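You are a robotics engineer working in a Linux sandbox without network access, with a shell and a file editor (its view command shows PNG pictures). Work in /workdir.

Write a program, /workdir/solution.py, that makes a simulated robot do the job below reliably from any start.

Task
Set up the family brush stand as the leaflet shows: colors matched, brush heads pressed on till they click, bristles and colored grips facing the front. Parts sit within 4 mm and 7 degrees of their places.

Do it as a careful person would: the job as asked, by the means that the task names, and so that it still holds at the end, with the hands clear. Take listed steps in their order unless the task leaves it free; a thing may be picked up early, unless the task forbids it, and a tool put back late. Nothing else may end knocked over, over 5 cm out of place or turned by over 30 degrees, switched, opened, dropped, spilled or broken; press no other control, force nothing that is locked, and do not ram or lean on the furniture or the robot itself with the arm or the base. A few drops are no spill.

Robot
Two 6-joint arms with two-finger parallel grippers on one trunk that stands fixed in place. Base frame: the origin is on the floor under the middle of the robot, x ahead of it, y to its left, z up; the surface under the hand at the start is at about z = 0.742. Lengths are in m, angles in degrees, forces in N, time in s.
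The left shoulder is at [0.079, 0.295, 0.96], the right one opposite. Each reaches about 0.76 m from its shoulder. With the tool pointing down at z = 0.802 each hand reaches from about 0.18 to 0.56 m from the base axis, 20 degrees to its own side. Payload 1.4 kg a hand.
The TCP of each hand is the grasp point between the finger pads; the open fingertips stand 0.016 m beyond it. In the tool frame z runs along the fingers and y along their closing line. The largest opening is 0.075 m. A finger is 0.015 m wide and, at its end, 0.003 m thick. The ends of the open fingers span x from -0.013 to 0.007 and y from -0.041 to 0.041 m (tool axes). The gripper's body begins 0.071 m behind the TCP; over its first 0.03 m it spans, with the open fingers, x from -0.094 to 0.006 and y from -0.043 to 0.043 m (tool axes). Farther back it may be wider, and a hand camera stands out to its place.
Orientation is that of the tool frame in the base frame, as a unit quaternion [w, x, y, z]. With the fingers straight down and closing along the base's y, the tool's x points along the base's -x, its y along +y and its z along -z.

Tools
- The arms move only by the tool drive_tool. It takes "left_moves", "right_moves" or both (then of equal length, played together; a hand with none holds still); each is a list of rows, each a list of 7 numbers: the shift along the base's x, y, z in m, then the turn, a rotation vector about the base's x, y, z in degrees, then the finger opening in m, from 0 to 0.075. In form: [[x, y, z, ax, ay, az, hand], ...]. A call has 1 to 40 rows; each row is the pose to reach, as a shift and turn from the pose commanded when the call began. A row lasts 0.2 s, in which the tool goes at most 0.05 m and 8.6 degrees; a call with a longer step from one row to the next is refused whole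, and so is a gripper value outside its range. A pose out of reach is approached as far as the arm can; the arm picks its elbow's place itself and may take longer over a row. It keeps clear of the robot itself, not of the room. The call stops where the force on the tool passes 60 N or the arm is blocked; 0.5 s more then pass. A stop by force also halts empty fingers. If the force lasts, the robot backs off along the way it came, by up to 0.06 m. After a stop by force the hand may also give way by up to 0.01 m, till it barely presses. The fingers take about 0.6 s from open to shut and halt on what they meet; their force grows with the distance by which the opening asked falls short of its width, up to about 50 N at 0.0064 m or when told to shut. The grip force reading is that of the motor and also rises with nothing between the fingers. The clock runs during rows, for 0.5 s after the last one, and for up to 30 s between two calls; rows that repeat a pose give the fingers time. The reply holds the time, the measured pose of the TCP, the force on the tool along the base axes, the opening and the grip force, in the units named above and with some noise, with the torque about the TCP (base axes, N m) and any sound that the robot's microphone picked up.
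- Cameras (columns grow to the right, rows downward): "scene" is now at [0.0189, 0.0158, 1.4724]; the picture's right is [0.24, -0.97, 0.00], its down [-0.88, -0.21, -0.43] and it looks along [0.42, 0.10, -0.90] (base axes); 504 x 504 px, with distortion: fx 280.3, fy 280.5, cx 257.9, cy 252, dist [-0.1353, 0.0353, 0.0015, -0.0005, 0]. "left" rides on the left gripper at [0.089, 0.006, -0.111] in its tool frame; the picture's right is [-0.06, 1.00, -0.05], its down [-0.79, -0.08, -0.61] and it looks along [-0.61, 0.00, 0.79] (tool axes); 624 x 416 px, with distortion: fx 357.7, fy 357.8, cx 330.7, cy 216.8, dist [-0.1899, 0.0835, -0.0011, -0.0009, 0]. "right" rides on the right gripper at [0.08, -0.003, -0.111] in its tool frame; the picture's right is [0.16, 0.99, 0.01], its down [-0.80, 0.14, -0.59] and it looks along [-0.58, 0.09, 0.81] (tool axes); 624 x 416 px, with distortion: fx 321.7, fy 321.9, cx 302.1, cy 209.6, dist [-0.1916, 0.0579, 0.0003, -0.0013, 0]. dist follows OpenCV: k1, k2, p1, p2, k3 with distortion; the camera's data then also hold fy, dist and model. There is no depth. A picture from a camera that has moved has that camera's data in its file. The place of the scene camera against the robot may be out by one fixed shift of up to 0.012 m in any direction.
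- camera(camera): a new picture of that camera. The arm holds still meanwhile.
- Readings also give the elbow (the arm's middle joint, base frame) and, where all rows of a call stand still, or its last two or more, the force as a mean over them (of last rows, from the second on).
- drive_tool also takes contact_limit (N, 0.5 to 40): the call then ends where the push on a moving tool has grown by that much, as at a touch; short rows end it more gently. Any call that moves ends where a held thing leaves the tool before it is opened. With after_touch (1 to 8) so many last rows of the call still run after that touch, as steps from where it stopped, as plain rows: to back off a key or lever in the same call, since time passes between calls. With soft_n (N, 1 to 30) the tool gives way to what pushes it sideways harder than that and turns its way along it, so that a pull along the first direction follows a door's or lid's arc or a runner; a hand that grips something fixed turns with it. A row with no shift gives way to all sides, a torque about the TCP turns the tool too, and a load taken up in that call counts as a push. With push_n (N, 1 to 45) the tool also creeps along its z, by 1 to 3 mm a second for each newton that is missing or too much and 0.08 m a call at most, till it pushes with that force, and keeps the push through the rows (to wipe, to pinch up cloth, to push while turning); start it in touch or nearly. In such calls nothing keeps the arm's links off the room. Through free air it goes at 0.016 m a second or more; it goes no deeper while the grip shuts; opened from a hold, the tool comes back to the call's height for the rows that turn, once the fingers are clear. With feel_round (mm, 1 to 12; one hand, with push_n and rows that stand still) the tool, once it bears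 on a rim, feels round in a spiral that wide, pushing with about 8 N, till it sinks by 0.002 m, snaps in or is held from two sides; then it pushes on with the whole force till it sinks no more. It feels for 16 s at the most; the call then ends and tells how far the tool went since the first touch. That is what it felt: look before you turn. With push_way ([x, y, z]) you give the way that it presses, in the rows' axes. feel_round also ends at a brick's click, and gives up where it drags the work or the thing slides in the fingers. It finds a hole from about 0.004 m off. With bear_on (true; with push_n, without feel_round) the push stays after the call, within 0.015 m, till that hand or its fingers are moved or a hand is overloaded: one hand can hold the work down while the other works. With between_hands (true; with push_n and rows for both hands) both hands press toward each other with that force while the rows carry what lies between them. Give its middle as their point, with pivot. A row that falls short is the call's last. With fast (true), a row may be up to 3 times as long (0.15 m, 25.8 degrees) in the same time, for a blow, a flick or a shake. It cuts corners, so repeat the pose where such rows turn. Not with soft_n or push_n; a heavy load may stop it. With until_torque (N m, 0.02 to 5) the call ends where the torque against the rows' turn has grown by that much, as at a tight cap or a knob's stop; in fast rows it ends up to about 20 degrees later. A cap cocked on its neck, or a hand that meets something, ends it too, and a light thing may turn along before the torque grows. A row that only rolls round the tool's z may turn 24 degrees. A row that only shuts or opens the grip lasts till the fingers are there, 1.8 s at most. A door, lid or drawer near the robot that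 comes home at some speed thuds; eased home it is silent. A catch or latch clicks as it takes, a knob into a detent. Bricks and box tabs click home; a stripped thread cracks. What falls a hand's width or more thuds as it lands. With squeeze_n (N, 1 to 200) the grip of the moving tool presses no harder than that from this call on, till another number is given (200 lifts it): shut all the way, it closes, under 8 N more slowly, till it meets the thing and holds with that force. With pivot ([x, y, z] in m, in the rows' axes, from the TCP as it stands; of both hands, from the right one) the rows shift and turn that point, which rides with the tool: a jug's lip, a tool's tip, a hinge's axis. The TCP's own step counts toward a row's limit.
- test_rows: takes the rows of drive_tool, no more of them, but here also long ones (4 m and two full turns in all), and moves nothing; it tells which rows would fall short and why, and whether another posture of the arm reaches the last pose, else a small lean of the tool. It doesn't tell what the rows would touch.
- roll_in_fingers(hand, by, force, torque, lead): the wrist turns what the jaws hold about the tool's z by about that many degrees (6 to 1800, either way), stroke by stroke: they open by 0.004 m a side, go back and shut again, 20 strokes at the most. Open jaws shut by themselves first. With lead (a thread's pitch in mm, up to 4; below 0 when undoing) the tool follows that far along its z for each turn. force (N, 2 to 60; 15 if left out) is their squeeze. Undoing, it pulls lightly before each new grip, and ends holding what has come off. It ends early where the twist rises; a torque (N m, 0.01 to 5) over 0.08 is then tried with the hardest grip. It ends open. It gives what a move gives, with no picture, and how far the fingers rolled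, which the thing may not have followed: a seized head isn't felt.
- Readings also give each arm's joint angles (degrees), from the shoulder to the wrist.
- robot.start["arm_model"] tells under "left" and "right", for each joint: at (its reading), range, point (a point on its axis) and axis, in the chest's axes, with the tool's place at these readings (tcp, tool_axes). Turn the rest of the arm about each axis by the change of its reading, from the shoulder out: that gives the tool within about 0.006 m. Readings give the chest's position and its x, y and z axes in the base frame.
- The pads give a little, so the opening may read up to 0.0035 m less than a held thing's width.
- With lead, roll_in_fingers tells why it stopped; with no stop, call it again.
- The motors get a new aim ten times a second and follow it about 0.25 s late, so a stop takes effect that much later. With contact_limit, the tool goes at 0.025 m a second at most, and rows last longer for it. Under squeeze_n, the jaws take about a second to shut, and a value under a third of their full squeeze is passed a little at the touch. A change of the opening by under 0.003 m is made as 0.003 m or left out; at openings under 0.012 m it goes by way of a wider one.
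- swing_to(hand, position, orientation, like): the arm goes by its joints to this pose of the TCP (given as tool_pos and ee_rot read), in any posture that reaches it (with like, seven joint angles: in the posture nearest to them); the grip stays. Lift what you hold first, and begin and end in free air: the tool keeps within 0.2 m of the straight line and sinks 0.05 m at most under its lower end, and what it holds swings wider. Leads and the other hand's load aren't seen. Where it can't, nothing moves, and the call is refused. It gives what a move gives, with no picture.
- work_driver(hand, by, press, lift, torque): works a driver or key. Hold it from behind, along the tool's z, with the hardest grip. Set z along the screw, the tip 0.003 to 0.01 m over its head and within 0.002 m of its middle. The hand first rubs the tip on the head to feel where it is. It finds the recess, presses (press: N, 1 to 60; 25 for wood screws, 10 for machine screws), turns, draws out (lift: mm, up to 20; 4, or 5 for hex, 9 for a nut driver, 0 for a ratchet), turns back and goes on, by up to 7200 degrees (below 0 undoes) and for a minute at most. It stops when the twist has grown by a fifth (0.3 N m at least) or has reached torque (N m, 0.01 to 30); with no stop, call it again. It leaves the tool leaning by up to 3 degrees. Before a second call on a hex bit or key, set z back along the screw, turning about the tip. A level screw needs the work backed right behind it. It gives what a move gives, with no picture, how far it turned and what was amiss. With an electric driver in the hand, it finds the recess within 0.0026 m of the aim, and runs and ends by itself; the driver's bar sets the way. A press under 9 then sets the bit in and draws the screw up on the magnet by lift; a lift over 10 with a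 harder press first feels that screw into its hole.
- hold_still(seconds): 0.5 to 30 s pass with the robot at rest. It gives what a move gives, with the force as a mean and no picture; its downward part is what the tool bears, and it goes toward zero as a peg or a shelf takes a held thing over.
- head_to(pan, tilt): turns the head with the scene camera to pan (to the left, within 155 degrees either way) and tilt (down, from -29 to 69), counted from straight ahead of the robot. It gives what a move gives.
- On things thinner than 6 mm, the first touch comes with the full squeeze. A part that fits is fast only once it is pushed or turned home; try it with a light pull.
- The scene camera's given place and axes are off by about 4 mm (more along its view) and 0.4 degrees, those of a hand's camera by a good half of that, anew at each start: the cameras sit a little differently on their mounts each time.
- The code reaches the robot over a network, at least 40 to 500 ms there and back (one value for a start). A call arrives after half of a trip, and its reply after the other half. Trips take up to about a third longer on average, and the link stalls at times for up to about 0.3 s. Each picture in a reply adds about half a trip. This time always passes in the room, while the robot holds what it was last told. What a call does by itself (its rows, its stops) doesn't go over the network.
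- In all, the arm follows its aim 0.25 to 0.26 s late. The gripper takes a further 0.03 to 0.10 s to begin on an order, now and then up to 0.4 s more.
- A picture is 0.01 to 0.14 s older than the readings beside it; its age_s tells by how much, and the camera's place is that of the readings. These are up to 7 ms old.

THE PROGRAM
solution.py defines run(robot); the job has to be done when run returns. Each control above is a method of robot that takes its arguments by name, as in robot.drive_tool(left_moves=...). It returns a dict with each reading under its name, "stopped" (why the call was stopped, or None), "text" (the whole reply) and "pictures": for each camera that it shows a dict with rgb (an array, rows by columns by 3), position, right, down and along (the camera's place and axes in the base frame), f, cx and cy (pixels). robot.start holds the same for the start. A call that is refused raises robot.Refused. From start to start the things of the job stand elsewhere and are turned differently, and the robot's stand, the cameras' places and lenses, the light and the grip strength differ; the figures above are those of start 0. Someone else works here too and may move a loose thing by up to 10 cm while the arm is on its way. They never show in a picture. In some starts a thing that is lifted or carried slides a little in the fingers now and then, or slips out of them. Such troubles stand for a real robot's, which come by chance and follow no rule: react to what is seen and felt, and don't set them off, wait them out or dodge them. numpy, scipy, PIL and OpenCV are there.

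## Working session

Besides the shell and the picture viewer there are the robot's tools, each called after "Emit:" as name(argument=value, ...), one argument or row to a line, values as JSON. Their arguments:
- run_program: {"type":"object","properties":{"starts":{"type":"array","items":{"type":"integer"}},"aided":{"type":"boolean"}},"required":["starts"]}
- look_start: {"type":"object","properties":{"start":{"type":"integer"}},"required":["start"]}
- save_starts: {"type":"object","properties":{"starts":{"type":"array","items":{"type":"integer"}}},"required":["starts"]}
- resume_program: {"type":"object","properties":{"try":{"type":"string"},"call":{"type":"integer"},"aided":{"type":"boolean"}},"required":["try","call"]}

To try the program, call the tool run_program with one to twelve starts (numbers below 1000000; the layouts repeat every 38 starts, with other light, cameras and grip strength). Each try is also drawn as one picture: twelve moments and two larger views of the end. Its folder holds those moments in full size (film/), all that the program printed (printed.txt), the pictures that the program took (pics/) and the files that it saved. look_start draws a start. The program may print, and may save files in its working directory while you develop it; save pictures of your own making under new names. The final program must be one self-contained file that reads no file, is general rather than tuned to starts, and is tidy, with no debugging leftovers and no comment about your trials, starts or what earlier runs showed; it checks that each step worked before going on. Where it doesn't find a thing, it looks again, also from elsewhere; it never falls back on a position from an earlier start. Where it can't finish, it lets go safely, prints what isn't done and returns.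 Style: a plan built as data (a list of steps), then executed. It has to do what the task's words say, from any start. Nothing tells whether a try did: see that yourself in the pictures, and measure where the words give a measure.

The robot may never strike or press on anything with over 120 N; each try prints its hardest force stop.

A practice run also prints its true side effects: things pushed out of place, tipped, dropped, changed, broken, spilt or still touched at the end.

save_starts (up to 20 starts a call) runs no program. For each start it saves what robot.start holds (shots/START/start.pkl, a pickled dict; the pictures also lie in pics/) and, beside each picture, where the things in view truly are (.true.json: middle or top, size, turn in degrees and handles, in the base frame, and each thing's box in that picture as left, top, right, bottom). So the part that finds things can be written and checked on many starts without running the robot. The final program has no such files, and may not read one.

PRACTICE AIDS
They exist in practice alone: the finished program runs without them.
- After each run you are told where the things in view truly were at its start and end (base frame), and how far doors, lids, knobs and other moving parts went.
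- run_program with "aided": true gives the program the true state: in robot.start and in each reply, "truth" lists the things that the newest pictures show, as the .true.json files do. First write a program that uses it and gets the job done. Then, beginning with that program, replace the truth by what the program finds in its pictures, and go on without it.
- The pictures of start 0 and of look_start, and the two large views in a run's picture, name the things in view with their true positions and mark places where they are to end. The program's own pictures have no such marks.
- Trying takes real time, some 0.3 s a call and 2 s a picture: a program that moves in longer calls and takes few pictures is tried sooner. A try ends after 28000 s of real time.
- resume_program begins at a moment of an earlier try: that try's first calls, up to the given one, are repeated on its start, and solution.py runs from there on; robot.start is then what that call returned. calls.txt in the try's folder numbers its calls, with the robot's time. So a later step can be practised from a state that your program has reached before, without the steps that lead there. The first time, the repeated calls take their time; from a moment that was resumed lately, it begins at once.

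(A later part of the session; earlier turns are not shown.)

```bash
cd /workdir; cat src/p9_skills.py
```

```text
# ---------------------------------------------------------------- looking

HEAD_VIEWS = [(3, 58), (20, 55), (-15, 55), (3, 45), (3, 68)]
# Distance, azimuth (against the line from the shoulder) and pitch of the views for a search.
SEARCH_VIEWS = [(370, 0, 10), (360, 35, 20), (360, -35, 20), (290, 15, 0), (290, -60, 20), (290, 60, 20)]


class Scout:
    """Moves the hands about and finds things with the cameras."""

    def __init__(self, robot):
        self.robot, self.world = robot, World(robot)
        self.arms, self.picture = list(self.world.arms.values()), None
        self.parked = set()

    def look(self, arm):
        self.picture = self.world.shoot(arm.camera)
        return self.world.study(self.picture)

    def go(self, arm, tool, opening):
        """Takes a hand to a pose. Its fingers change their gap at the end of the way that has room for it."""
        goal, gaps = arm.trace([tool])[0], np.linspace(arm.gap, opening, 5)[:, None]
        room_here, room_there = clearance(self.world, np.array([arm.pose(), tool]), hand_balls(arm), gaps).min(0)
        if opening != arm.opening and room_here > min(room_there, 15):
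            arm.grip(opening)
        arm.follow(route(self.world, arm, goal), 110 if arm.held else 170)
        if opening != arm.opening:
            arm.grip(opening)
        if arm.adrift:
            arm.resume()

    def park(self, arm):
        if arm not in self.parked:
            side = SIDES[arm.side]
            self.go(arm, shift(285, 440 * side, 1025) @ aim(28 * side, 25), arm.opening)
            self.parked.add(arm)

    def clear_hands(self):
        for arm in self.arms:
            self.park(arm)

    def travel(self, arm, tool, opening=None):
        self.park(arm.other)
        self.parked.discard(arm)
        self.go(arm, tool, arm.opening if opening is None else opening)

    def view(self, arm, target, distance, swing, pitch):
        """Looks at a place with one hand's camera. Returns the matches, or None if there is no such view."""
        azimuth = heading(target - shoulder(arm.side)) + swing + RANDOM.uniform(-8, 8)
        tool = viewpoint(self.world, arm, target, distance, azimuth, pitch)[1]
        if tool is not None:
            with suppress(Trouble):
                self.travel(arm, tool, 75)
                return self.look(arm)
        return None

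    def inspect(self, thing, azimuth=None, pitch=25, distance=190):
        """Looks at a thing from close by, with the hand that has the better view. Tells whether it is there."""
        target, options = thing.middle(), []
        for arm in self.arms:
            way = heading(target - shoulder(arm.side)) + RANDOM.uniform(-40, 40) if azimuth is None else azimuth
            shortfall, tool = viewpoint(self.world, arm, target, distance + thing.radius, way, pitch)
            options.append((shortfall + (arm in self.parked), arm, tool))
        _, arm, tool = min(options, key=lambda option: option[0])
        if tool is None:
            raise Trouble(f'there is no view of the {thing.name}')
        self.travel(arm, tool, 75)
        match = self.look(arm).get(thing)
        return bool(match and match.good)

    def overlook(self, things):
        """Looks for large things with the scene camera."""
        self.clear_hands()
        for pan, dip in HEAD_VIEWS:
            self.robot.head_to(pan=pan, tilt=dip)
            picture = self.world.shoot(self.world.overview)
            self.world.study(picture)
            for thing in things:
                if not thing.known:
                    self.world.find(picture, thing, np.array([700 if thing.kind == 'leaflet' else 440, 70]),
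                                    480 if thing.kind == 'tray' else 280)
            if all(thing.known for thing in things):
                return

    def spot(self, things, centre, radius):
        """Looks for the things in the last picture, and drops finds that it does not bear out."""
        for thing in things:
            if thing.known and not thing.holder and thing.missed >= np.clip(thing.seen, 1, 2):
                thing.known = False
            if not thing.known:
                self.world.find(self.picture, thing, centre, radius)

    def search(self, things, centre, radius, views=SEARCH_VIEWS):
        """Looks at a place from several sides, till each of the missing things has been seen there a few times."""
        centre, missing = np.r_[centre[:2], self.world.table() + 10], [thing for thing in things if not thing.known]
        arm = min(self.arms, key=lambda arm: norm(centre - shoulder(arm.side)))
        for view in views:
            if all(thing.known and thing.seen > 2 for thing in missing):
                break
            if self.view(arm, centre, *view) is not None:
                self.spot(missing, centre, radius)
        for thing in missing:
            if thing.known and thing.seen < 2:
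                thing.known = self.recognise(thing)

    def search_everywhere(self, things):
        for centre in zip(*grid([340, 530], [30, -200, 260, -420, 480])):
            self.search(things, np.array(centre), 200, SEARCH_VIEWS[1:4])
        for thing in things:
            if not thing.known:
                raise Trouble(f'the {thing.name} is nowhere to be seen')

    def survey(self):
        """Finds all the things of the job."""
        world = self.world
        for kind in ('leaflet', 'stand', 'tray', 'tray', 'cup', 'floss', 'saucer', 'head', 'head', 'head'):
            world.add(kind)
        for colour in COLOURS:
            world.add('handle', colour)
            world.add('ring', colour)
        self.overlook(world.named('leaflet', 'stand', 'tray'))
        stand = world.named('stand')[0]
        for arm, kinds in zip(self.arms, (('cup', 'floss', 'handle'), ('saucer', 'ring', 'head'))):
            if stand.known:
                self.view(arm, stand.place(), 370, 20, 25)
            trays = [tray for tray in world.named('tray') if tray.known]
            for tray in sorted(trays, key=lambda tray: -SIDES[arm.side] * tray.place()[1]):
                self.search(world.named(*kinds), tray.place(), 220)
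        self.search_everywhere([thing for thing in world.things if thing.kind not in SCENERY])
        for tray in trays:
            world.furnish(tray, min(world.named('handle', 'head'), key=lambda t: norm(t.place() - tray.place())).kind)

    def recognise(self, thing):
        """Tells whether the thing is at or near the place where it should be."""
        for distance, leeway in ((190, 0), (240, 3), (170, 5)):
            thing.loosen([leeway] * 6 if thing.radius < 50 else [leeway, leeway, 0, 0, 0, leeway / 2])
            if self.inspect(thing, distance=distance):
                thing.missed = 0
                return True
        return False

    def verify(self, thing):
        """Looks whether a thing and what bears it are still there. What is not, counts as lost."""
        if thing.seated():
            self.verify(thing.holder)
        for tray in self.world.named('tray'):
            if tray.known and norm(tray.place() - thing.place()) < tray.radius + 20:
                tray.loosen([10, 10, 0, 0, 0, 3])
        if thing.located() and not self.recognise(thing):
            thing.pass_to(None)
            thing.known = False

    def relocate(self):
        """Finds the things again that are no longer where they were seen."""
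        for thing in self.world.things:
            if thing.located() and thing.missed > 2 and thing.kind not in SCENERY:
                self.verify(thing)
        for thing in self.world.things:
            if not thing.known and thing.kind not in SCENERY:
                self.search([thing], thing.place(), MOVED_BY + thing.height)
                if not thing.known and thing.kind == 'stand':
                    self.overlook([thing])
                self.search_everywhere([thing])

    def read_turn(self, thing):
        """Looks at a handle's grip or a head's bristles till it is clear which way they face."""
        raised = thing.place()[2] > self.world.table() + SHOULDER
        pitch, distance, wanted = (35, 180, 1) if thing.kind == 'handle' else (-20 if raised else 10, 150, 2)
        thing.readings = 0
        for count, swing in enumerate((25, -25, 60, -60, 0, 100, -100)):
            self.inspect(thing, yaw(thing.pose()) + 90 + swing, pitch, distance)
            if thing.kind == 'head' and not thing.seated() and not (count and thing.readings):
                self.world.read_bristles(self.picture, thing)
            if thing.missed > 1 and not thing.seated():
                thing.known = False
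                raise Trouble(f'the {thing.name} is not where it was')
            if thing.readings >= wanted and thing.doubt() < 1.5:
                return


# ---------------------------------------------------------------- handling

FIT_LENGTH = 14     # a head has to be pressed over the last part of its way
PRESS_FORCES = (17, 24, 31, 38, 45, 52)
TURN_SLACK = 3.5
# Where to try to put a thing in, along and across the line of sight.
TRIALS = [(0, 0), (0, 0), (2, 0), (-2, 0), (0, 2), (0, -2), (4, 0), (-4, 0)]


class Seat:
    """A place for a thing, given against the thing that bears it, or a spot to stand it on."""

    def __init__(self, bearer, offset):
        self.bearer, self.offset = bearer, offset

    def pose(self):
        if not self.bearer:
            return self.offset
        to_front = turn(2, -yaw(self.bearer.local()) if self.bearer.seated() else 0)
        return self.bearer.pose() @ to_front @ self.offset

    def height(self, thing):
        return thing.place()[2] - self.pose()[2, 3]

    def holds(self, thing):
        off = inverse(self.pose()) @ thing.pose()
        return norm(off[:2, 3]) < 3 and abs(off[2, 3]) < 2.6 and tilt(off) < 4

    def guides(self, thing):
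        """Whether the thing is far enough in to stay there if it is let go."""
        off = inverse(self.pose()) @ thing.pose()
        return norm(off[:2, 3]) < 6 and -10 < off[2, 3] < 0.75 * HOLDS[thing.kind].depth and tilt(off) < 15

    def turn_left(self, thing):
        """The turn that would make the thing face the front."""
        return wrap(yaw(self.pose()) - yaw(thing.pose()), SYMMETRY[thing.kind]) if thing.kind in SYMMETRY else 0


class Worker(Scout):
    """Picks things up and puts them in their places."""

    def __init__(self, robot):
        super().__init__(robot)
        self.seats, self.goal, self.last_grasp, self.taken_from = {}, None, None, None

    def confirm(self, arm, thing, frame):
        """Checks that the thing is still at the pose that the grasp was planned for."""
        doubt = thing.doubt()
        match = self.look(arm).get(thing)
        change = difference(thing.pose(), frame)
        if match and match.share > 0.3 and not match.good and match.quality < 0.6 or norm(change[:3]) > 12:
            thing.missed += 3
            raise Trouble(f'the {thing.name} is not where it was')
        if norm(change[3:]) > 15 or thing.doubt() > doubt + 5:
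            raise Trouble(f'the {thing.name} may have turned')

    def reach(self, thing, grasp):
        """Brings the fingers to the thing, going by the pictures."""
        arm, frame = grasp.arm, thing.pose()
        self.travel(arm, frame @ grasp.tool @ shift(z=-grasp.back), grasp.opening)
        for back in (0.4 * grasp.back, 2):
            self.confirm(arm, thing, frame)
            self.last_grasp, self.taken_from = grasp, thing.pose()
            arm.glide(thing.pose() @ grasp.tool @ shift(z=-back), 30)
        self.look(arm)
        arm.settle(thing.pose() @ grasp.tool, [1.3, 1.3, 1.2, 3, 3, 4], tries=6)
        if norm(difference(thing.pose() @ grasp.tool, arm.pose()) / [5, 5, 4.5, 10, 10, 15]) > 1:
            raise Trouble(f'the fingers do not get to the {thing.name}')

    def grasp(self, thing, grasp):
        arm = grasp.arm
        self.reach(thing, grasp)
        arm.grip(0, HOLDS[thing.kind].squeeze)
        if abs(arm.gap - grasp.width) > 4.5:
            thing.missed += 3
            raise Trouble(f'the fingers missed the {thing.name}')
        spin = 2.5 if thing.kind == 'handle' else 1
        thing.loosen([0.8, 0.8, 0.4, 1.2, 1.2, spin] if upright(thing.pose()) else [2, 2, 1, 3, 3, 3])
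        self.taken_from = thing.pose()
        thing.pass_to(arm)
        self.centre_in_fingers(thing)
        self.look(arm)

    def centre_in_fingers(self, thing):
        """Tells the filter that the thing's axis lies midway between the pads. Bristles push a head's top aside."""
        state, local = self.world.state, thing.local()
        state.loosen(thing.slots, [0, 2, 0, 0, 0, 0])
        level = (PADS - local[:3, 3]) @ local[:3, 2]
        arms = np.outer([level - 15, level + 15], local[:3, 2])
        rows = state.pick(thing.slots, np.array([lever(arm)[1] for arm in arms]))
        lean = np.clip(1.5 * local[1, 1], -1, 1) * (thing.kind == 'head' and local[2, 2] < 0)
        state.tell(rows, np.array([-0.8, 0.8]) * lean - local[1, 3] - arms[:, 1], [0.3, 0.3])

    def still_held(self):
        return self.last_grasp.arm.gap > 0.6 * self.last_grasp.width

    def watch(self, thing):
        """Checks that the thing is still in the fingers and looks how it sits there."""
        if not self.still_held():
            raise Trouble(f'the {thing.name} has slipped out of the fingers')
        self.look(thing.holder)

    def release(self):
        grasp, self.last_grasp = self.last_grasp, None
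        arm, thing = grasp.arm, grasp.arm.held
        arm.relax()
        if thing:
            thing.pass_to(None)
            thing.loosen([1, 1, 1.5, 1.5, 1.5, 3])
        arm.grip(grasp.opening)
        arm.back_off(grasp.back)
        match = self.look(arm).get(thing)
        if thing and not (match and match.good):
            thing.missed += 3

    def bring(self, thing, frame, speed=30, force=0.0):
        if norm(difference(frame, thing.pose())[3:]) > 30:
            raise Trouble(f'the {thing.name} has swung in the fingers')
        thing.holder.glide(frame @ inverse(thing.local()), speed, force)

    def line_up(self, thing, seat, offset, tolerance):
        """Holds the thing at an offset from its seat, going by the pictures."""
        limits = [tolerance, tolerance, 1.6, 2.5, 2.5, 1.6 if thing.kind in SYMMETRY else 6]
        for _ in range(3):
            self.watch(thing)
            goal = pose(offset) @ seat.pose()
            if norm(difference(goal, thing.pose()) / limits) < 1.2:
                break
            thing.holder.settle(goal, limits, thing.local(), 8)

    def sink(self, thing, seat, height, leeway, forces):
        """Lowers the thing straight down to a height over its seat, and tells whether it got there."""
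        for force in forces:
            self.bring(thing, shift(z=height - seat.height(thing)) @ thing.pose() if height else seat.pose(), 12, force)
            if seat.height(thing) < height + leeway + 1:
                self.watch(thing)
            if seat.height(thing) < height + leeway:
                return True
        return False

    def insert(self, thing, seat):
        """Brings the held thing into its seat; a head only as far as it goes without pressing."""
        arm, depth = thing.holder, HOLDS[thing.kind].depth
        place = seat.bearer.place()
        self.travel(arm, shift(z=depth + HOVER) @ seat.pose() @ inverse(thing.local()))
        self.watch(thing)
        along, start = unit((thing.place() - arm.camera.pose()[:3, 3]) * [1, 1, 0]), depth
        for count, (ahead, aside) in enumerate(TRIALS):
            offset = ahead * along + aside * np.cross(UP, along) + (start + 3) * UP
            self.bring(thing, pose(offset) @ seat.pose())
            self.line_up(thing, seat, offset, 0.6)
            if seat.bearer.missed > 1 or norm(seat.bearer.place() - place) > 15:
                seat.bearer.missed += 3
                raise Trouble(f'the {seat.bearer.name} is not where it was')
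            entered = depth < 8 or start < depth - 8 or self.sink(thing, seat, depth - 8, 4, (0.3, 3))
            if entered and HOLDS[thing.kind].play > 1:
                self.line_up(thing, seat, 1.5 * UP, 0.7)
            if entered and (thing.kind == 'head' or self.sink(thing, seat, 0, 2.8, (2, 5)) or count > 1):
                return
            start = seat.height(thing) if entered else depth
        raise Trouble(f'the {thing.name} does not go in')

    def press(self, head, seat):
        """Presses a head onto its shaft, harder each time, till it clicks."""
        arm, clicks = head.holder, head.holder.clicks
        arm.grip(0, 200)
        for peak in PRESS_FORCES:
            forces = np.r_[np.arange(3, peak, 3), peak, peak, np.arange(peak - 5, 1, -5), 1, 0, 0]
            heights = np.interp(np.maximum.accumulate(forces), [3, 14], [FIT_LENGTH - 2, 1.5])
            heights = np.minimum(heights, max(seat.height(head), 0))
            with suppress(Trouble):     # the arm stalls when the head is home
                arm.bear(shift(z=heights) @ seat.pose() @ inverse(head.local()), forces)
            self.watch(head)
            if arm.clicks > clicks:
                return
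            if not seat.guides(head):
                break
        if abs(seat.height(head)) > 1:
            raise Trouble('the head does not click')

    def stand_on(self, thing, spot):
        """Stands the held thing on a free spot."""
        seat = Seat(None, spot)
        self.travel(thing.holder, shift(z=LIFT) @ spot @ inverse(thing.local()))
        self.watch(thing)
        self.bring(thing, shift(z=5) @ spot)
        self.touch_down(thing, seat)

    def touch_down(self, thing, seat):
        self.line_up(thing, seat, 2.5 * UP, 1.2)
        self.sink(thing, seat, -0.5, 2.5, (0.7, 2))
        self.release()
        self.world.rest(thing)

    def twist(self, thing, angle):
        """Turns a thing where it stands, as far toward angle as one grasp allows."""
        grasp, amount = plan_stroke(self.world, thing, angle)
        bearer, start = thing.holder, pose(thing.local()[:3, 3]) @ turn(2, yaw(thing.local()))
        self.grasp(thing, grasp)
        angles = np.linspace(0, amount, int(abs(amount) / 4) + 2)
        for part in np.array_split(angles, int(abs(amount) / 45) + 1):
            tools = shift(z=2.5) @ Seat(bearer, start).pose() @ turn(2, part) @ inverse(thing.local())
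            grasp.arm.follow(grasp.arm.line(tools[0]) + grasp.arm.trace(tools[1:]), 60)
            if part[-1] != amount:
                self.watch(thing)
        self.touch_down(thing, Seat(bearer, start @ turn(2, amount)))

    def draw_out(self, ring):
        """Hooks a ring that lies in a tight place with the shut fingertips, and draws it into the open."""
        hook, way = plan_draw(self.world, ring)
        if hook:
            self.reach(ring, hook)
            ring.base = pose(way) @ ring.base
            hook.arm.glide(ring.pose() @ hook.tool, 15, 0.5)
            ring.loosen([5, 5, 0.5, 1, 1, 0])
            self.release()
            if not self.inspect(ring):
                ring.missed += 3
                raise Trouble(f'the {ring.name} has not followed the fingers')

    def advance(self, thing, seat):
        """Does one thing that brings a part nearer to sitting in its seat."""
        self.world.rest(thing)
        if not upright(thing.pose()):
            if self.inspect(thing) and thing.kind == 'head':
                self.world.read_bristles(self.picture, thing)
        elif thing.kind == 'head':
            self.read_turn(thing)
        elif thing.kind == 'ring' and not seat.guides(thing):
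            self.draw_out(thing)
        grasp, ending, spot = plan_carry(self.world, thing, seat.pose())
        on_shaft = thing.kind == 'head' and seat.guides(thing)
        if on_shaft and abs(seat.turn_left(thing)) > 10:
            return self.twist(thing, seat.turn_left(thing))
        if on_shaft:
            grasp = plan_stroke(self.world, thing, 1)[0]
        elif thing.kind == 'head' and spot is None and abs(yaw(ending)) > 1:
            return self.twist(thing, -yaw(ending))
        self.grasp(thing, grasp)
        gap = grasp.arm.gap
        if not on_shaft:
            self.bring(thing, shift(z=LIFT) @ thing.pose())
            self.watch(thing)
            if spot is not None:
                return self.stand_on(thing, spot @ ending)
            self.insert(thing, Seat(seat.bearer, seat.offset @ ending))
        if thing.kind == 'head' and abs(grasp.arm.gap - gap) > 0.15:    # it has rolled; its turn has to be read anew
            return self.release()
        if thing.kind == 'head':
            self.press(thing, seat)
        seat.bearer.loosen([0.4, 0.4, 0, 0, 0, 1 if seat.bearer.seated() else 0.1])
        self.release()
        if thing.kind == 'head':
            self.fasten(thing, seat)

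    def fasten(self, thing, seat):
        """Tells the filter that the thing stands upright in its seat and moves with what bears it."""
        state, play = self.world.state, HOLDS[thing.kind].play
        thing.pass_to(seat.bearer)
        thing.loosen([0.3, 0.3, 0.7, 0.5, 0.5, 0])
        errors = difference(seat.offset @ turn(2, yaw(thing.local())), thing.local())
        state.tell(state.pick(thing.slots[:5]), errors[:5], [play, play, 0.2, 0.12, 0.12])
        self.seats[thing] = seat

    def work_on(self, thing, seat):
        """Does what the part needs next, and tells whether it is finished."""
        if not thing.seated():
            if not seat.holds(thing) and norm(thing.place() - seat.pose()[:3, 3]) < 15:
                self.inspect(thing)
            if not seat.holds(thing) or thing.kind == 'head' and thing not in self.seats:
                self.advance(thing, seat)
                return False
            self.fasten(thing, seat)
        return thing.kind != 'handle' or self.turn_to_front(thing)

    def turn_to_front(self, handle):
        """Tells whether a handle, and its head if it has one, face the front. If not, it turns them."""
        parts = [handle] + [head for head in self.world.named('head') if head.holder is handle]
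        if abs(self.seats[handle].turn_left(handle)) < 20 + 2 * handle.doubt():
            for part in parts:
                self.read_turn(part)
        turns = [self.seats[part].turn_left(part) for part in parts]
        if abs(np.mean(turns)) < max(TURN_SLACK - np.ptp(turns) / 4, 0.6):
            return True
        self.twist(handle, np.mean(turns))
        return False

    def fit(self, thing, seat):
        """Gets one part into its seat, facing the front. Parts that have left their seats are put back first."""
        part, mishaps = thing, 0
        for _ in range(30):
            try:
                self.recover()
                self.relocate()
                part, self.goal = next((job for job in self.seats.items() if not job[0].seated()), (thing, seat))
                if self.work_on(part, self.goal) and part is thing:
                    return
            except Trouble:
                mishaps += 1
                if self.last_grasp:
                    part.failures.append(self.taken_from @ self.last_grasp.tool)
                if mishaps > 8:
                    raise
        raise Trouble(f'the {part.name} does not sit right')

    def assemble(self, *parts):
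        """Fits parts that are given as (name, name of the bearer, place on the bearer); the farthest comes first."""
        jobs = [(name, Seat(self.world.named(bearer)[0], shift(*place))) for name, bearer, place in parts]
        for name, seat in sorted(jobs, key=lambda job: -job[1].pose()[0, 3]):
            spare = [thing for thing in self.world.named(name) if thing not in self.seats]
            self.fit(min(spare, key=lambda thing: norm(thing.place() - seat.pose()[:3, 3])), seat)

    def check(self, *kinds):
        """Looks at the fitted parts of those kinds once more, and puts right what has shifted."""
        for thing in self.world.named(*kinds):
            if not self.recognise(thing):
                thing.missed += 3
            self.fit(thing, self.seats[thing])
        for thing in self.world.named(*kinds):
            if abs(self.seats[thing].turn_left(thing)) > 7:
                raise Trouble(f'the {thing.name} does not face the front')

    def count_clicks(self):
        if sum(arm.clicks for arm in self.arms) < len(self.world.named('head')):
            raise Trouble('a head has gone down without a click')

    def put_aside(self, thing):
        """Stands the held thing on the nearest free spot that its hand can reach, or puts it back."""
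        arm, world, grasp = thing.holder, self.world, self.last_grasp
        for place in sorted(free_spots(world, thing), key=lambda place: norm(place - thing.place())):
            spots = pose(place) @ turn(2, np.arange(0, 360, 10))
            tools = spots @ inverse(thing.local())
            margin = np.min([joint_margin(arm.solve(shift(z=up) @ tools)) for up in (0, LIFT)], 0)
            merit = np.minimum(margin, clearance(world, shift(z=8) @ tools, hand_balls(arm), grasp.opening))
            if merit.max() > 3:
                self.stand_on(thing, spots[(merit + 0.01 * margin).argmax()])
                return
        self.stand_on(thing, self.taken_from)

    def recover(self):
        """Gets the hand empty and free after something has gone wrong."""
        if not self.last_grasp:
            return
        thing, seat, lost = self.last_grasp.arm.held, self.goal, not self.still_held()
        if thing and not lost and not seat.guides(thing) and norm(thing.place() - self.taken_from[:3, 3]) > 6:
            thing.holder.rise(LIFT)
            return self.put_aside(thing)
        self.release()
        if thing and lost and norm(thing.place()[:2] - seat.pose()[:2, 3]) < 12:
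            home = shift(z=FIT_LENGTH * (thing.kind == 'head')) @ seat.pose()
            thing.put(pose(home[:3, 3]) @ turn(2, yaw(thing.pose())), [3, 3, 5, 2, 2, 10])
            thing.missed = 3
        elif thing and lost:
            thing.known = False

    def give_up(self):
        """Lets go safely and takes the hands away."""
        for action in (self.recover, self.clear_hands):
            try:
                action()
            except (Trouble, self.robot.Refused) as trouble:
                print(f'The hands may not be clear, because {trouble}.')
```

```bash
cd /workdir; cat src/p6_arm.py src/p3_parts.py src/pa_plan.py
```

```text
# ---------------------------------------------------------------- the arms

STIFFNESS = np.array([80, 80, 80, 10, 10, 10]) * RAD
DRAG = np.array([0.33, 0.33, 0.32, 0.72, 0.7, 0.58])
LOAD_DRAG = np.array([0, 0.105, 0.125, 0.2, 0, 0])
PULSE_START = np.array([0.35, 0.9, 0.55, 0.45, 0.3, 0.25])
PULSE_GAIN = np.array([0.6, 0.75, 0.6, 0.5, 0.45, 0.42])
PULSE_SCATTER = np.array([0.08, 0.25, 0.2, 0.1, 0.1, 0.1])
SLACK = np.array([0.08, 0.1, 0.12, 0.2, 0.15, 0.15, 0.5, 0.5, 0.5])
SUBSETS = [np.array([k >> j & 1 for j in range(6)], bool) for k in range(1, 64)]


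def drag(torques):
    """How far friction holds each joint back under these loads."""
    return DRAG + LOAD_DRAG * np.abs(torques)


class Arm:
    """Moves one arm, with its joints' friction and its calibration taken into account."""

    def __init__(self, robot, state, side):
        self.robot, self.state, self.side = robot, state, side
        self.errors = state.add([1, 1.5, 1.5, 3, 1.5, 1.5] + [0, 0.06, 0.15, 0.4, 0.6, 0] + [0.03] * 6 + [0.3] * 6,
                                [0] * 12 + [-0.11, -0.055, -0.01, -0.02, -0.04, -0.04] + [0] * 6).reshape(4, 6)
        self.footing = state.add([9, 3, 6, 0.3, 0.6, 0], [0, 0, 0, 0, -0.9, 0])
        self.slack = state.add(SLACK)
        self.q, self.held, self.other, self.clicks, self.adrift = None, None, None, 0, False
        self.bias, self.pulses = np.array([0, -0.2, -0.2, 0, 0, 0]), np.array([PULSE_START, PULSE_START])
        self.listen(robot.start)
        self.command, self.opening = self.q.copy(), min(self.gap, 75)
        self.camera = Camera(state, side, robot.start['pictures'][side], self)

    def listen(self, reply):
        """Takes in the readings of a reply."""
        told = pose(np.array(reply[self.side + '_tool_pos']) * 1000, from_quaternion(reply[self.side + '_ee_rot']))
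        reckoned = links(self.side, np.delete(reply[self.side + '_joint angles'], 2))[-1]
        self.note(nudge(told, difference(reckoned, told) * [0, 0, 0, 0.5, 0.5, 0.5]))
        self.gap = reply[self.side + '_finger_gap'] * 1000
        self.reply = reply

    def note(self, read):
        q = joint_angles(self.side, read)
        if self.q is not None:
            self.state.fade(self.slack, SLACK, np.exp(-norm(q - self.q) / 30))
        self.read, self.q = read, q
        self.torques = gravity_torques(self.side, links(self.side, q))

    def causes(self, q, torques, lead=0.0):
        """What the joints' errors are proportional to: one, load, play and angle."""
        play, angles = np.tanh(2.2 * lead / drag(torques)), (q - [30, 20, 90, 50, 90, 0]) / 60
        return np.stack(np.broadcast_arrays(1, torques, play, angles), -2)

    def bend(self, causes):
        return (self.state.x[self.errors] * causes).sum(-2) + self.state.x[self.slack[:6]]

    def floor(self):
        """The shift and tilt of the whole arm."""
        twist = self.state.x[self.footing] + np.r_[self.state.x[self.slack[6:]], 0, 0, 0]
        return nudge(pose(shoulder(self.side)), twist) @ pose(-shoulder(self.side))

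    def present_causes(self):
        return self.causes(self.q, self.torques, self.command - self.bias - self.q)

    def pose(self):
        """Where the tool truly is."""
        return self.floor() @ links(self.side, self.q + self.bend(self.present_causes()))[-1]

    def twists(self, point):
        return joint_twists(self.side, links(self.side, self.q + self.bend(self.present_causes())),
                            carry(inverse(self.floor()), point))

    def rows(self):
        place, pick = self.pose()[:3, 3], self.state.pick
        twists = self.twists(place)
        return (pick(self.errors.ravel(), np.hstack([twists * cause for cause in self.present_causes()]))
                + pick(self.footing, lever(place - shoulder(self.side)))
                + pick(self.slack, np.c_[twists, np.eye(6)[:, :3]]))

    def solve(self, tool):
        """The joint readings at which the tool truly has this pose."""
        q = joint_angles(self.side, inverse(self.floor()) @ tool)
        return q - self.bend(self.causes(q, gravity_torques(self.side, links(self.side, q))))

    def send(self, commands, **options):
        """Plays a list of joint commands, one row each."""
        path = [self.command]
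        for q in commands:
            path += divide(self.side, path[-1], np.clip(q, LOWEST - [0, 0, 8, 0, 0, 0], HIGHEST), 42, 7.5)
        for first in range(1, len(path), 40):
            start, chunk = links(self.side, self.command)[-1], path[first:first + 40]
            rows = [[*map(float, difference(tool, start) * [1e-3, 1e-3, 1e-3, 1, 1, 1]), self.opening / 1000]
                    for tool in links(self.side, chunk)[-1]]
            self.listen(self.robot.drive_tool(**{self.side + '_moves': rows}, **options))
            self.command = chunk[-1]
            self.clicks += sum(line.startswith('heard') and ('snap' in line or 'click' in line)
                               for line in self.reply['text'].splitlines())
            stop = self.reply['stopped']
            if stop:
                self.other.command = self.other.q.copy()
            if stop or 'out of reach' in self.reply['text']:
                self.resume()
                raise Trouble(f'the {self.side} arm ' + (f'was {stop}' if stop else 'fell short'))

    def resume(self):
        """Sets the commanded pose to where the arm is. If that is refused, it is tried again in free air."""
        self.command, self.adrift = self.q.copy(), False
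        try:
            self.listen(self.robot.swing_to(hand=self.side, position=[float(x) for x in self.read[:3, 3] / 1000],
                                            orientation=to_quaternion(self.read),
                                            like=self.reply[self.side + '_joint angles']))
        except self.robot.Refused:
            self.adrift = True

    def follow(self, path, speed=100.0, push=np.zeros(6)):
        """Goes through the joint angles of path. Each command leads its joint by what friction holds it back."""
        steps = [self.q]
        for q in path:
            steps += divide(self.side, steps[-1], q, 0.2 * speed, 0.04 * speed)
        steps = np.array(steps)
        ahead = steps[np.minimum(np.arange(len(steps)) + 2, len(steps) - 1)] - steps[np.maximum(np.arange(len(steps)) - 6, 0)]
        leads = drag(gravity_torques(self.side, links(self.side, steps))) * np.clip(ahead / 0.25, -1, 1)
        commands = steps + self.bias + leads + np.outer(np.linspace(0, 1, len(steps)), push)
        self.send([*commands, commands[-1], commands[-1]])
        clear = np.abs(ahead[-1]) > 1
        if not push.any():
            self.bias += 0.15 * clear * np.clip(steps[-1] - self.q, -0.6, 0.6)

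    def trace(self, tools):
        """Joint angles for a row of poses, all of which have to be within reach."""
        path = self.solve(np.array(tools))
        if joint_margin(path).min() < -2:
            raise Trouble('the place is out of reach')
        return list(path)

    def line(self, tool):
        """Joint angles along the straight way to a pose."""
        start = self.pose()
        twist = difference(tool, start)
        count = int(max(norm(twist[:3]) / 15, norm(twist[3:]) / 4)) + 1
        return self.trace([nudge(start, twist * k / count) for k in range(1, count + 1)])

    def glide(self, tool, speed=40.0, force=0.0):
        """Goes straight to a pose and presses down there with force (N)."""
        self.follow(self.line(tool), speed, self.pressing(force))

    def pressing(self, force):
        return -force * self.twists(self.pose()[:3, 3])[2] / RAD / 1000 / STIFFNESS

    def bear(self, tools, forces):
        """Goes through the poses, pressing down at each with its force (N)."""
        self.send([self.solve(tool) + self.bias + self.pressing(force) for tool, force in zip(tools, forces)])

    def rise(self, height):
        self.slide(shift(z=np.linspace(0, height, 5)[1:]) @ self.pose())

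    def back_off(self, distance):
        self.slide(self.pose() @ shift(z=-np.linspace(0, distance, 8)[1:]))

    def slide(self, tools):
        """Goes through the poses as closely as the joints allow."""
        self.follow(np.clip(self.solve(tools), LOWEST, HIGHEST), 40)

    def relax(self):
        self.send([self.q + self.bias])

    def settle(self, goal, tolerances, point=np.eye(4), tries=10):
        """Brings a frame that rides on the tool to goal, with short pulses that break the joints' friction."""
        weights, self.pulses = 1 / np.asarray(tolerances, float), (self.pulses + PULSE_START) / 2
        for _ in range(tries):
            frame = self.pose() @ point
            error = difference(goal, frame) * weights
            if norm(error) < 1:
                return True
            self.pulse(self.best_step(self.twists(frame[:3, 3]) * weights[:, None], error))
        return norm(difference(goal, self.pose() @ point) * weights) < 1

    @staticmethod
    def best_step(twists, error):
        """The step of the joints that is likely to leave the least error. Coarse joints stay out if they can."""
        best, least = None, np.inf
        for chosen in SUBSETS:
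            effects, step = (twists[:, chosen] ** 2).sum(0), np.zeros(6)
            step[chosen] = np.linalg.solve(twists[:, chosen].T @ twists[:, chosen] + np.diag(0.01 * effects),
                                           twists[:, chosen].T @ error)
            cost = norm(twists @ step - error) ** 2 + effects @ (0.5 * PULSE_SCATTER ** 2 + 0.01 * step ** 2)[chosen]
            if cost < least:
                best, least = step, cost
        return best

    def pulse(self, step):
        way, before = np.sign(step), self.q
        side, small = (way > 0).astype(int), np.abs(step) < 0.6
        rest = before + step + self.bias
        lead = rest + way * drag(self.torques)
        peak = lead + way * self.pulses[side, range(6)] + step / PULSE_GAIN - step
        self.send([np.where(small, rest, lead)] * (1 if small.all() else 2) + [np.where(small, peak, lead), rest])
        shortfall = np.clip(way * (before + step - self.q), -0.4, 0.4)
        self.pulses[side, range(6)] += 0.5 * small * shortfall / PULSE_GAIN
        self.pulses = np.clip(self.pulses, PULSE_START - 0.5, PULSE_START + 0.8)

    def grip(self, opening, squeeze=None):
        self.opening = float(opening)
        self.send([self.command] * 2, **({'squeeze_n': squeeze} if squeeze else {}))


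# ---------------------------------------------------------------- the parts

COLOURS = ('pink', 'blue', 'green')
DECK = 24
SOCKETS = dict(zip(COLOURS, (-112, -60, -8)))
SLOT, CIRCLE = 40, 104
TRAY_FLOOR, TRAY_RIM = 4, 3.5
HANDLE_SIDE = [(14.1, 0), (14.1, 103), (13.3, 120), (12.6, 128), (9.5, 138)]
SHOULDER, COLLAR, SHAFT_TIP = 138, 146, 168
GRIP_ANGLE, GRIP_HEIGHTS, BAND = 62.3, [38, 48, 58, 68, 78, 88, 112], 22.5
ROUND = np.arange(0, 360, 4)
SYMMETRY = {'stand': 360, 'leaflet': 360, 'tray': 180, 'floss': 180, 'head': 360, 'handle': 360}
SAUCER_FLOOR = 3.7
HOLDER = Solid([(13, -2), (17.6, -2), (17.6, 13), (13, 13)])
BRUSH = shift(z=67) @ turn(0, 90)


def shape(kind, colour):
    """The solids of a thing. Its origin is the middle of its foot, and its front faces -y."""
    if kind == 'stand':
        return [Solid([(14.7, 0), (18.3, 0), (18.3, 18), (16.7, 18), (14.7, 15)], c, at=shift(x, 0, DECK),
                      creases=(0, 1), hidden=(3, 4)) for c, x in SOCKETS.items()] + [
            rod((0.2, 0), (0.2, 11.8), colour='grey', core=(12.3, 25.3), at=shift(SLOT, 0, DECK)),
            Solid([(28.6, 0), (32.1, 0), (32.1, 4.7), (30, 4.7), (28.6, 3.2)], at=shift(CIRCLE, 0, DECK)),
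            rod((0.1, 0), (4.6, 1.9), (6.5, 6.4), (6.5, 19), (5, 22.5), (1.5, DECK), colour='white',
                core=(138.5, 38.5))]
    if kind == 'tray':
        return [Solid([(0, 0), (8.3, 0), (11, 8.8), (10, 10), (8.3, 10), (6, TRAY_FLOOR), (0, TRAY_FLOOR)], 'teal',
                      core=(89, 99))]
    if kind == 'leaflet':
        return [rod((0.5, -3), (0.5, 0), colour='white', core=(209.5, 148), at=turn(0, 63) @ shift(y=148.5))]
    if kind == 'handle':
        arc, button = np.linspace(-GRIP_ANGLE, GRIP_ANGLE, 15), carry(turn(0, 90), on_round(ROUND, 1, 0))
        return [rod(*HANDLE_SIDE, colour='white+' + colour, creases=(5,)),
                rod((4.4, SHOULDER), (4.4, COLLAR), hidden=(1,)),
                rod((1.8, COLLAR), (1.8, 165.5), (0.75, SHAFT_TIP), hidden=(1,)),
                Border(4.9 * button + [0, -14.1, 97.5], -button, colour, (0, -0.2, 0)),
                Border(on_round(arc, 13, 123.9), UP, colour, on_round(arc, 1, 0)),
                Border(on_round(arc, 14.1, 29.7), -UP, colour, on_round(arc, 1, 0)),
                Border(on_round(ROUND, 14.1, BAND + 2.5), UP, colour, on_round(ROUND, 1, 0)),
                Border(on_round(ROUND, 14.1, BAND - 2.8), -UP, colour, on_round(ROUND, 1, 0))] + [
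            Border(on_round(side * GRIP_ANGLE, [14.1, 14.1, 13.2], [32, 103, 122]),
                   on_round(side * (GRIP_ANGLE + 90), 1, 0), colour, on_round(side * GRIP_ANGLE, 1, 0))
            for side in (-1, 1)]
    if kind == 'head':
        return [rod((7, 0), (7, 24), (3.65, 36), (3, 67), colour='white'),
                rod((5, -2.7), (6.5, -0.7), (6.5, 3.2), colour='white', at=BRUSH),
                rod((6, 3.2), (6, 10), at=BRUSH, hidden=(1,))]
    if kind == 'ring':
        return [Solid([(4.9, 0), (9.2, 0), (9.2, 8.2), (5.7, 8.2)], colour, creases=(2, 3), hidden=(0,))]
    if kind == 'saucer':
        return [Solid([(0, 0), (27.7, 0), (27.9, 14), (26.35, 14), (24, 3), (0, 3)], 'grey', creases=(2, 3))]
    if kind == 'cup':
        return [Solid([(0, 0), (22.05, 0), (27.3, 79.6), (25.1, 79.6), (20, 3), (0, 3)], 'yellow')]
    return [rod((0.3, 0), (2.7, 2.4), (2.7, 43.6), (0.3, 46), colour='orange', core=(6.3, 19.3))]


def lying(thing):
    """The pose of a part that has fallen over, against the point under its middle."""
    height, lean = {'floss': (9, 90), 'cup': (25, 86), 'head': (7, 90)}.get(thing.kind, (thing.radius, 90))
    return shift(z=height) @ turn(1, lean) @ shift(z=-thing.height / 2)


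def fittings(kind):
    """The collars or pegs on the tray that brings the handles or heads."""
    places = [shift(x, 65, TRAY_FLOOR) for x in (-60, 0, 60)]
    if kind == 'handle':
        return [Solid([(14.8, 0), (17.6, 0), (17.6, 12), (14.8, 12)], at=at) for at in places]
    return [rod(*side, at=at) for at in places for side in (((6, 0), (6, 4)), ((1.8, 4), (1.8, 20)))]


# One finger in the tool frame, for a shut gripper: rows of z, back x and thickness. Its front is flat.
FINGER = np.array([(15, -4.2, 2.8), (-11.6, -28.3, 7.6), (-49, -62, 22), (-69, -70, 23)])
FINGER_FRONT, PADS = 6.9, 8 * UP


def finger_edges(gap):
    """The edges of both fingers that the hand's camera sees against the background."""
    outer = [(FINGER_FRONT, 2.83, 15), (FINGER_FRONT, 7.62, -11.6), (7.6, 17.4, -37.6)]
    inner = [(-4.2, -0.3, 15), (-28.3, 0.6, -11.6)]
    tip = [(FINGER_FRONT, 0.5, 15), (FINGER_FRONT, 2.2, 15)]
    return [Border((np.array(points) + [0, gap / 2, 0]) * [1, side, 1], np.multiply(outward, [1, side, 1]), 'dark')
            for points, outward in ((outer, (0, 1, 0)), (inner, (0, -1, 0)), (tip, UP)) for side in (1, -1)]


# ---------------------------------------------------------------- the job

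PLAN = [
    ('find the stand and the parts', 'survey', []),
    ('floss into its slot', 'assemble', [('floss', 'stand', (SLOT, 0, DECK))]),
    ('saucer into its circle', 'assemble', [('saucer', 'stand', (CIRCLE, 0, DECK))]),
    ('cup onto the saucer', 'assemble', [('cup', 'saucer', (0, 0, SAUCER_FLOOR))]),
    ('handles into their sockets, grips to the front', 'assemble',
     [(f'{colour} handle', 'stand', (SOCKETS[colour], 0, DECK)) for colour in COLOURS]),
    ('rings onto their handles', 'assemble',
     [(f'{colour} ring', f'{colour} handle', (0, 0, SHOULDER)) for colour in COLOURS]),
    ('grips still to the front', 'check', ['handle']),
    ('heads pressed on, bristles to the front', 'assemble',
     [('head', f'{colour} handle', (0, 0, COLLAR)) for colour in COLOURS]),
    ('everything still in place', 'check', ['handle', 'head', 'ring', 'floss', 'saucer', 'cup']),
    ('each head has clicked', 'count_clicks', []),
    ('hands clear', 'clear_hands', []),
]


def run(robot):
    worker = Worker(robot)
    for number, (_, action, arguments) in enumerate(PLAN):
        try:
            getattr(worker, action)(*arguments)
        except (Trouble, robot.Refused) as trouble:
            print(f'Stopped because {trouble}. Not done:', '; '.join(step[0] for step in PLAN[number:]))
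            worker.give_up()
            return
```

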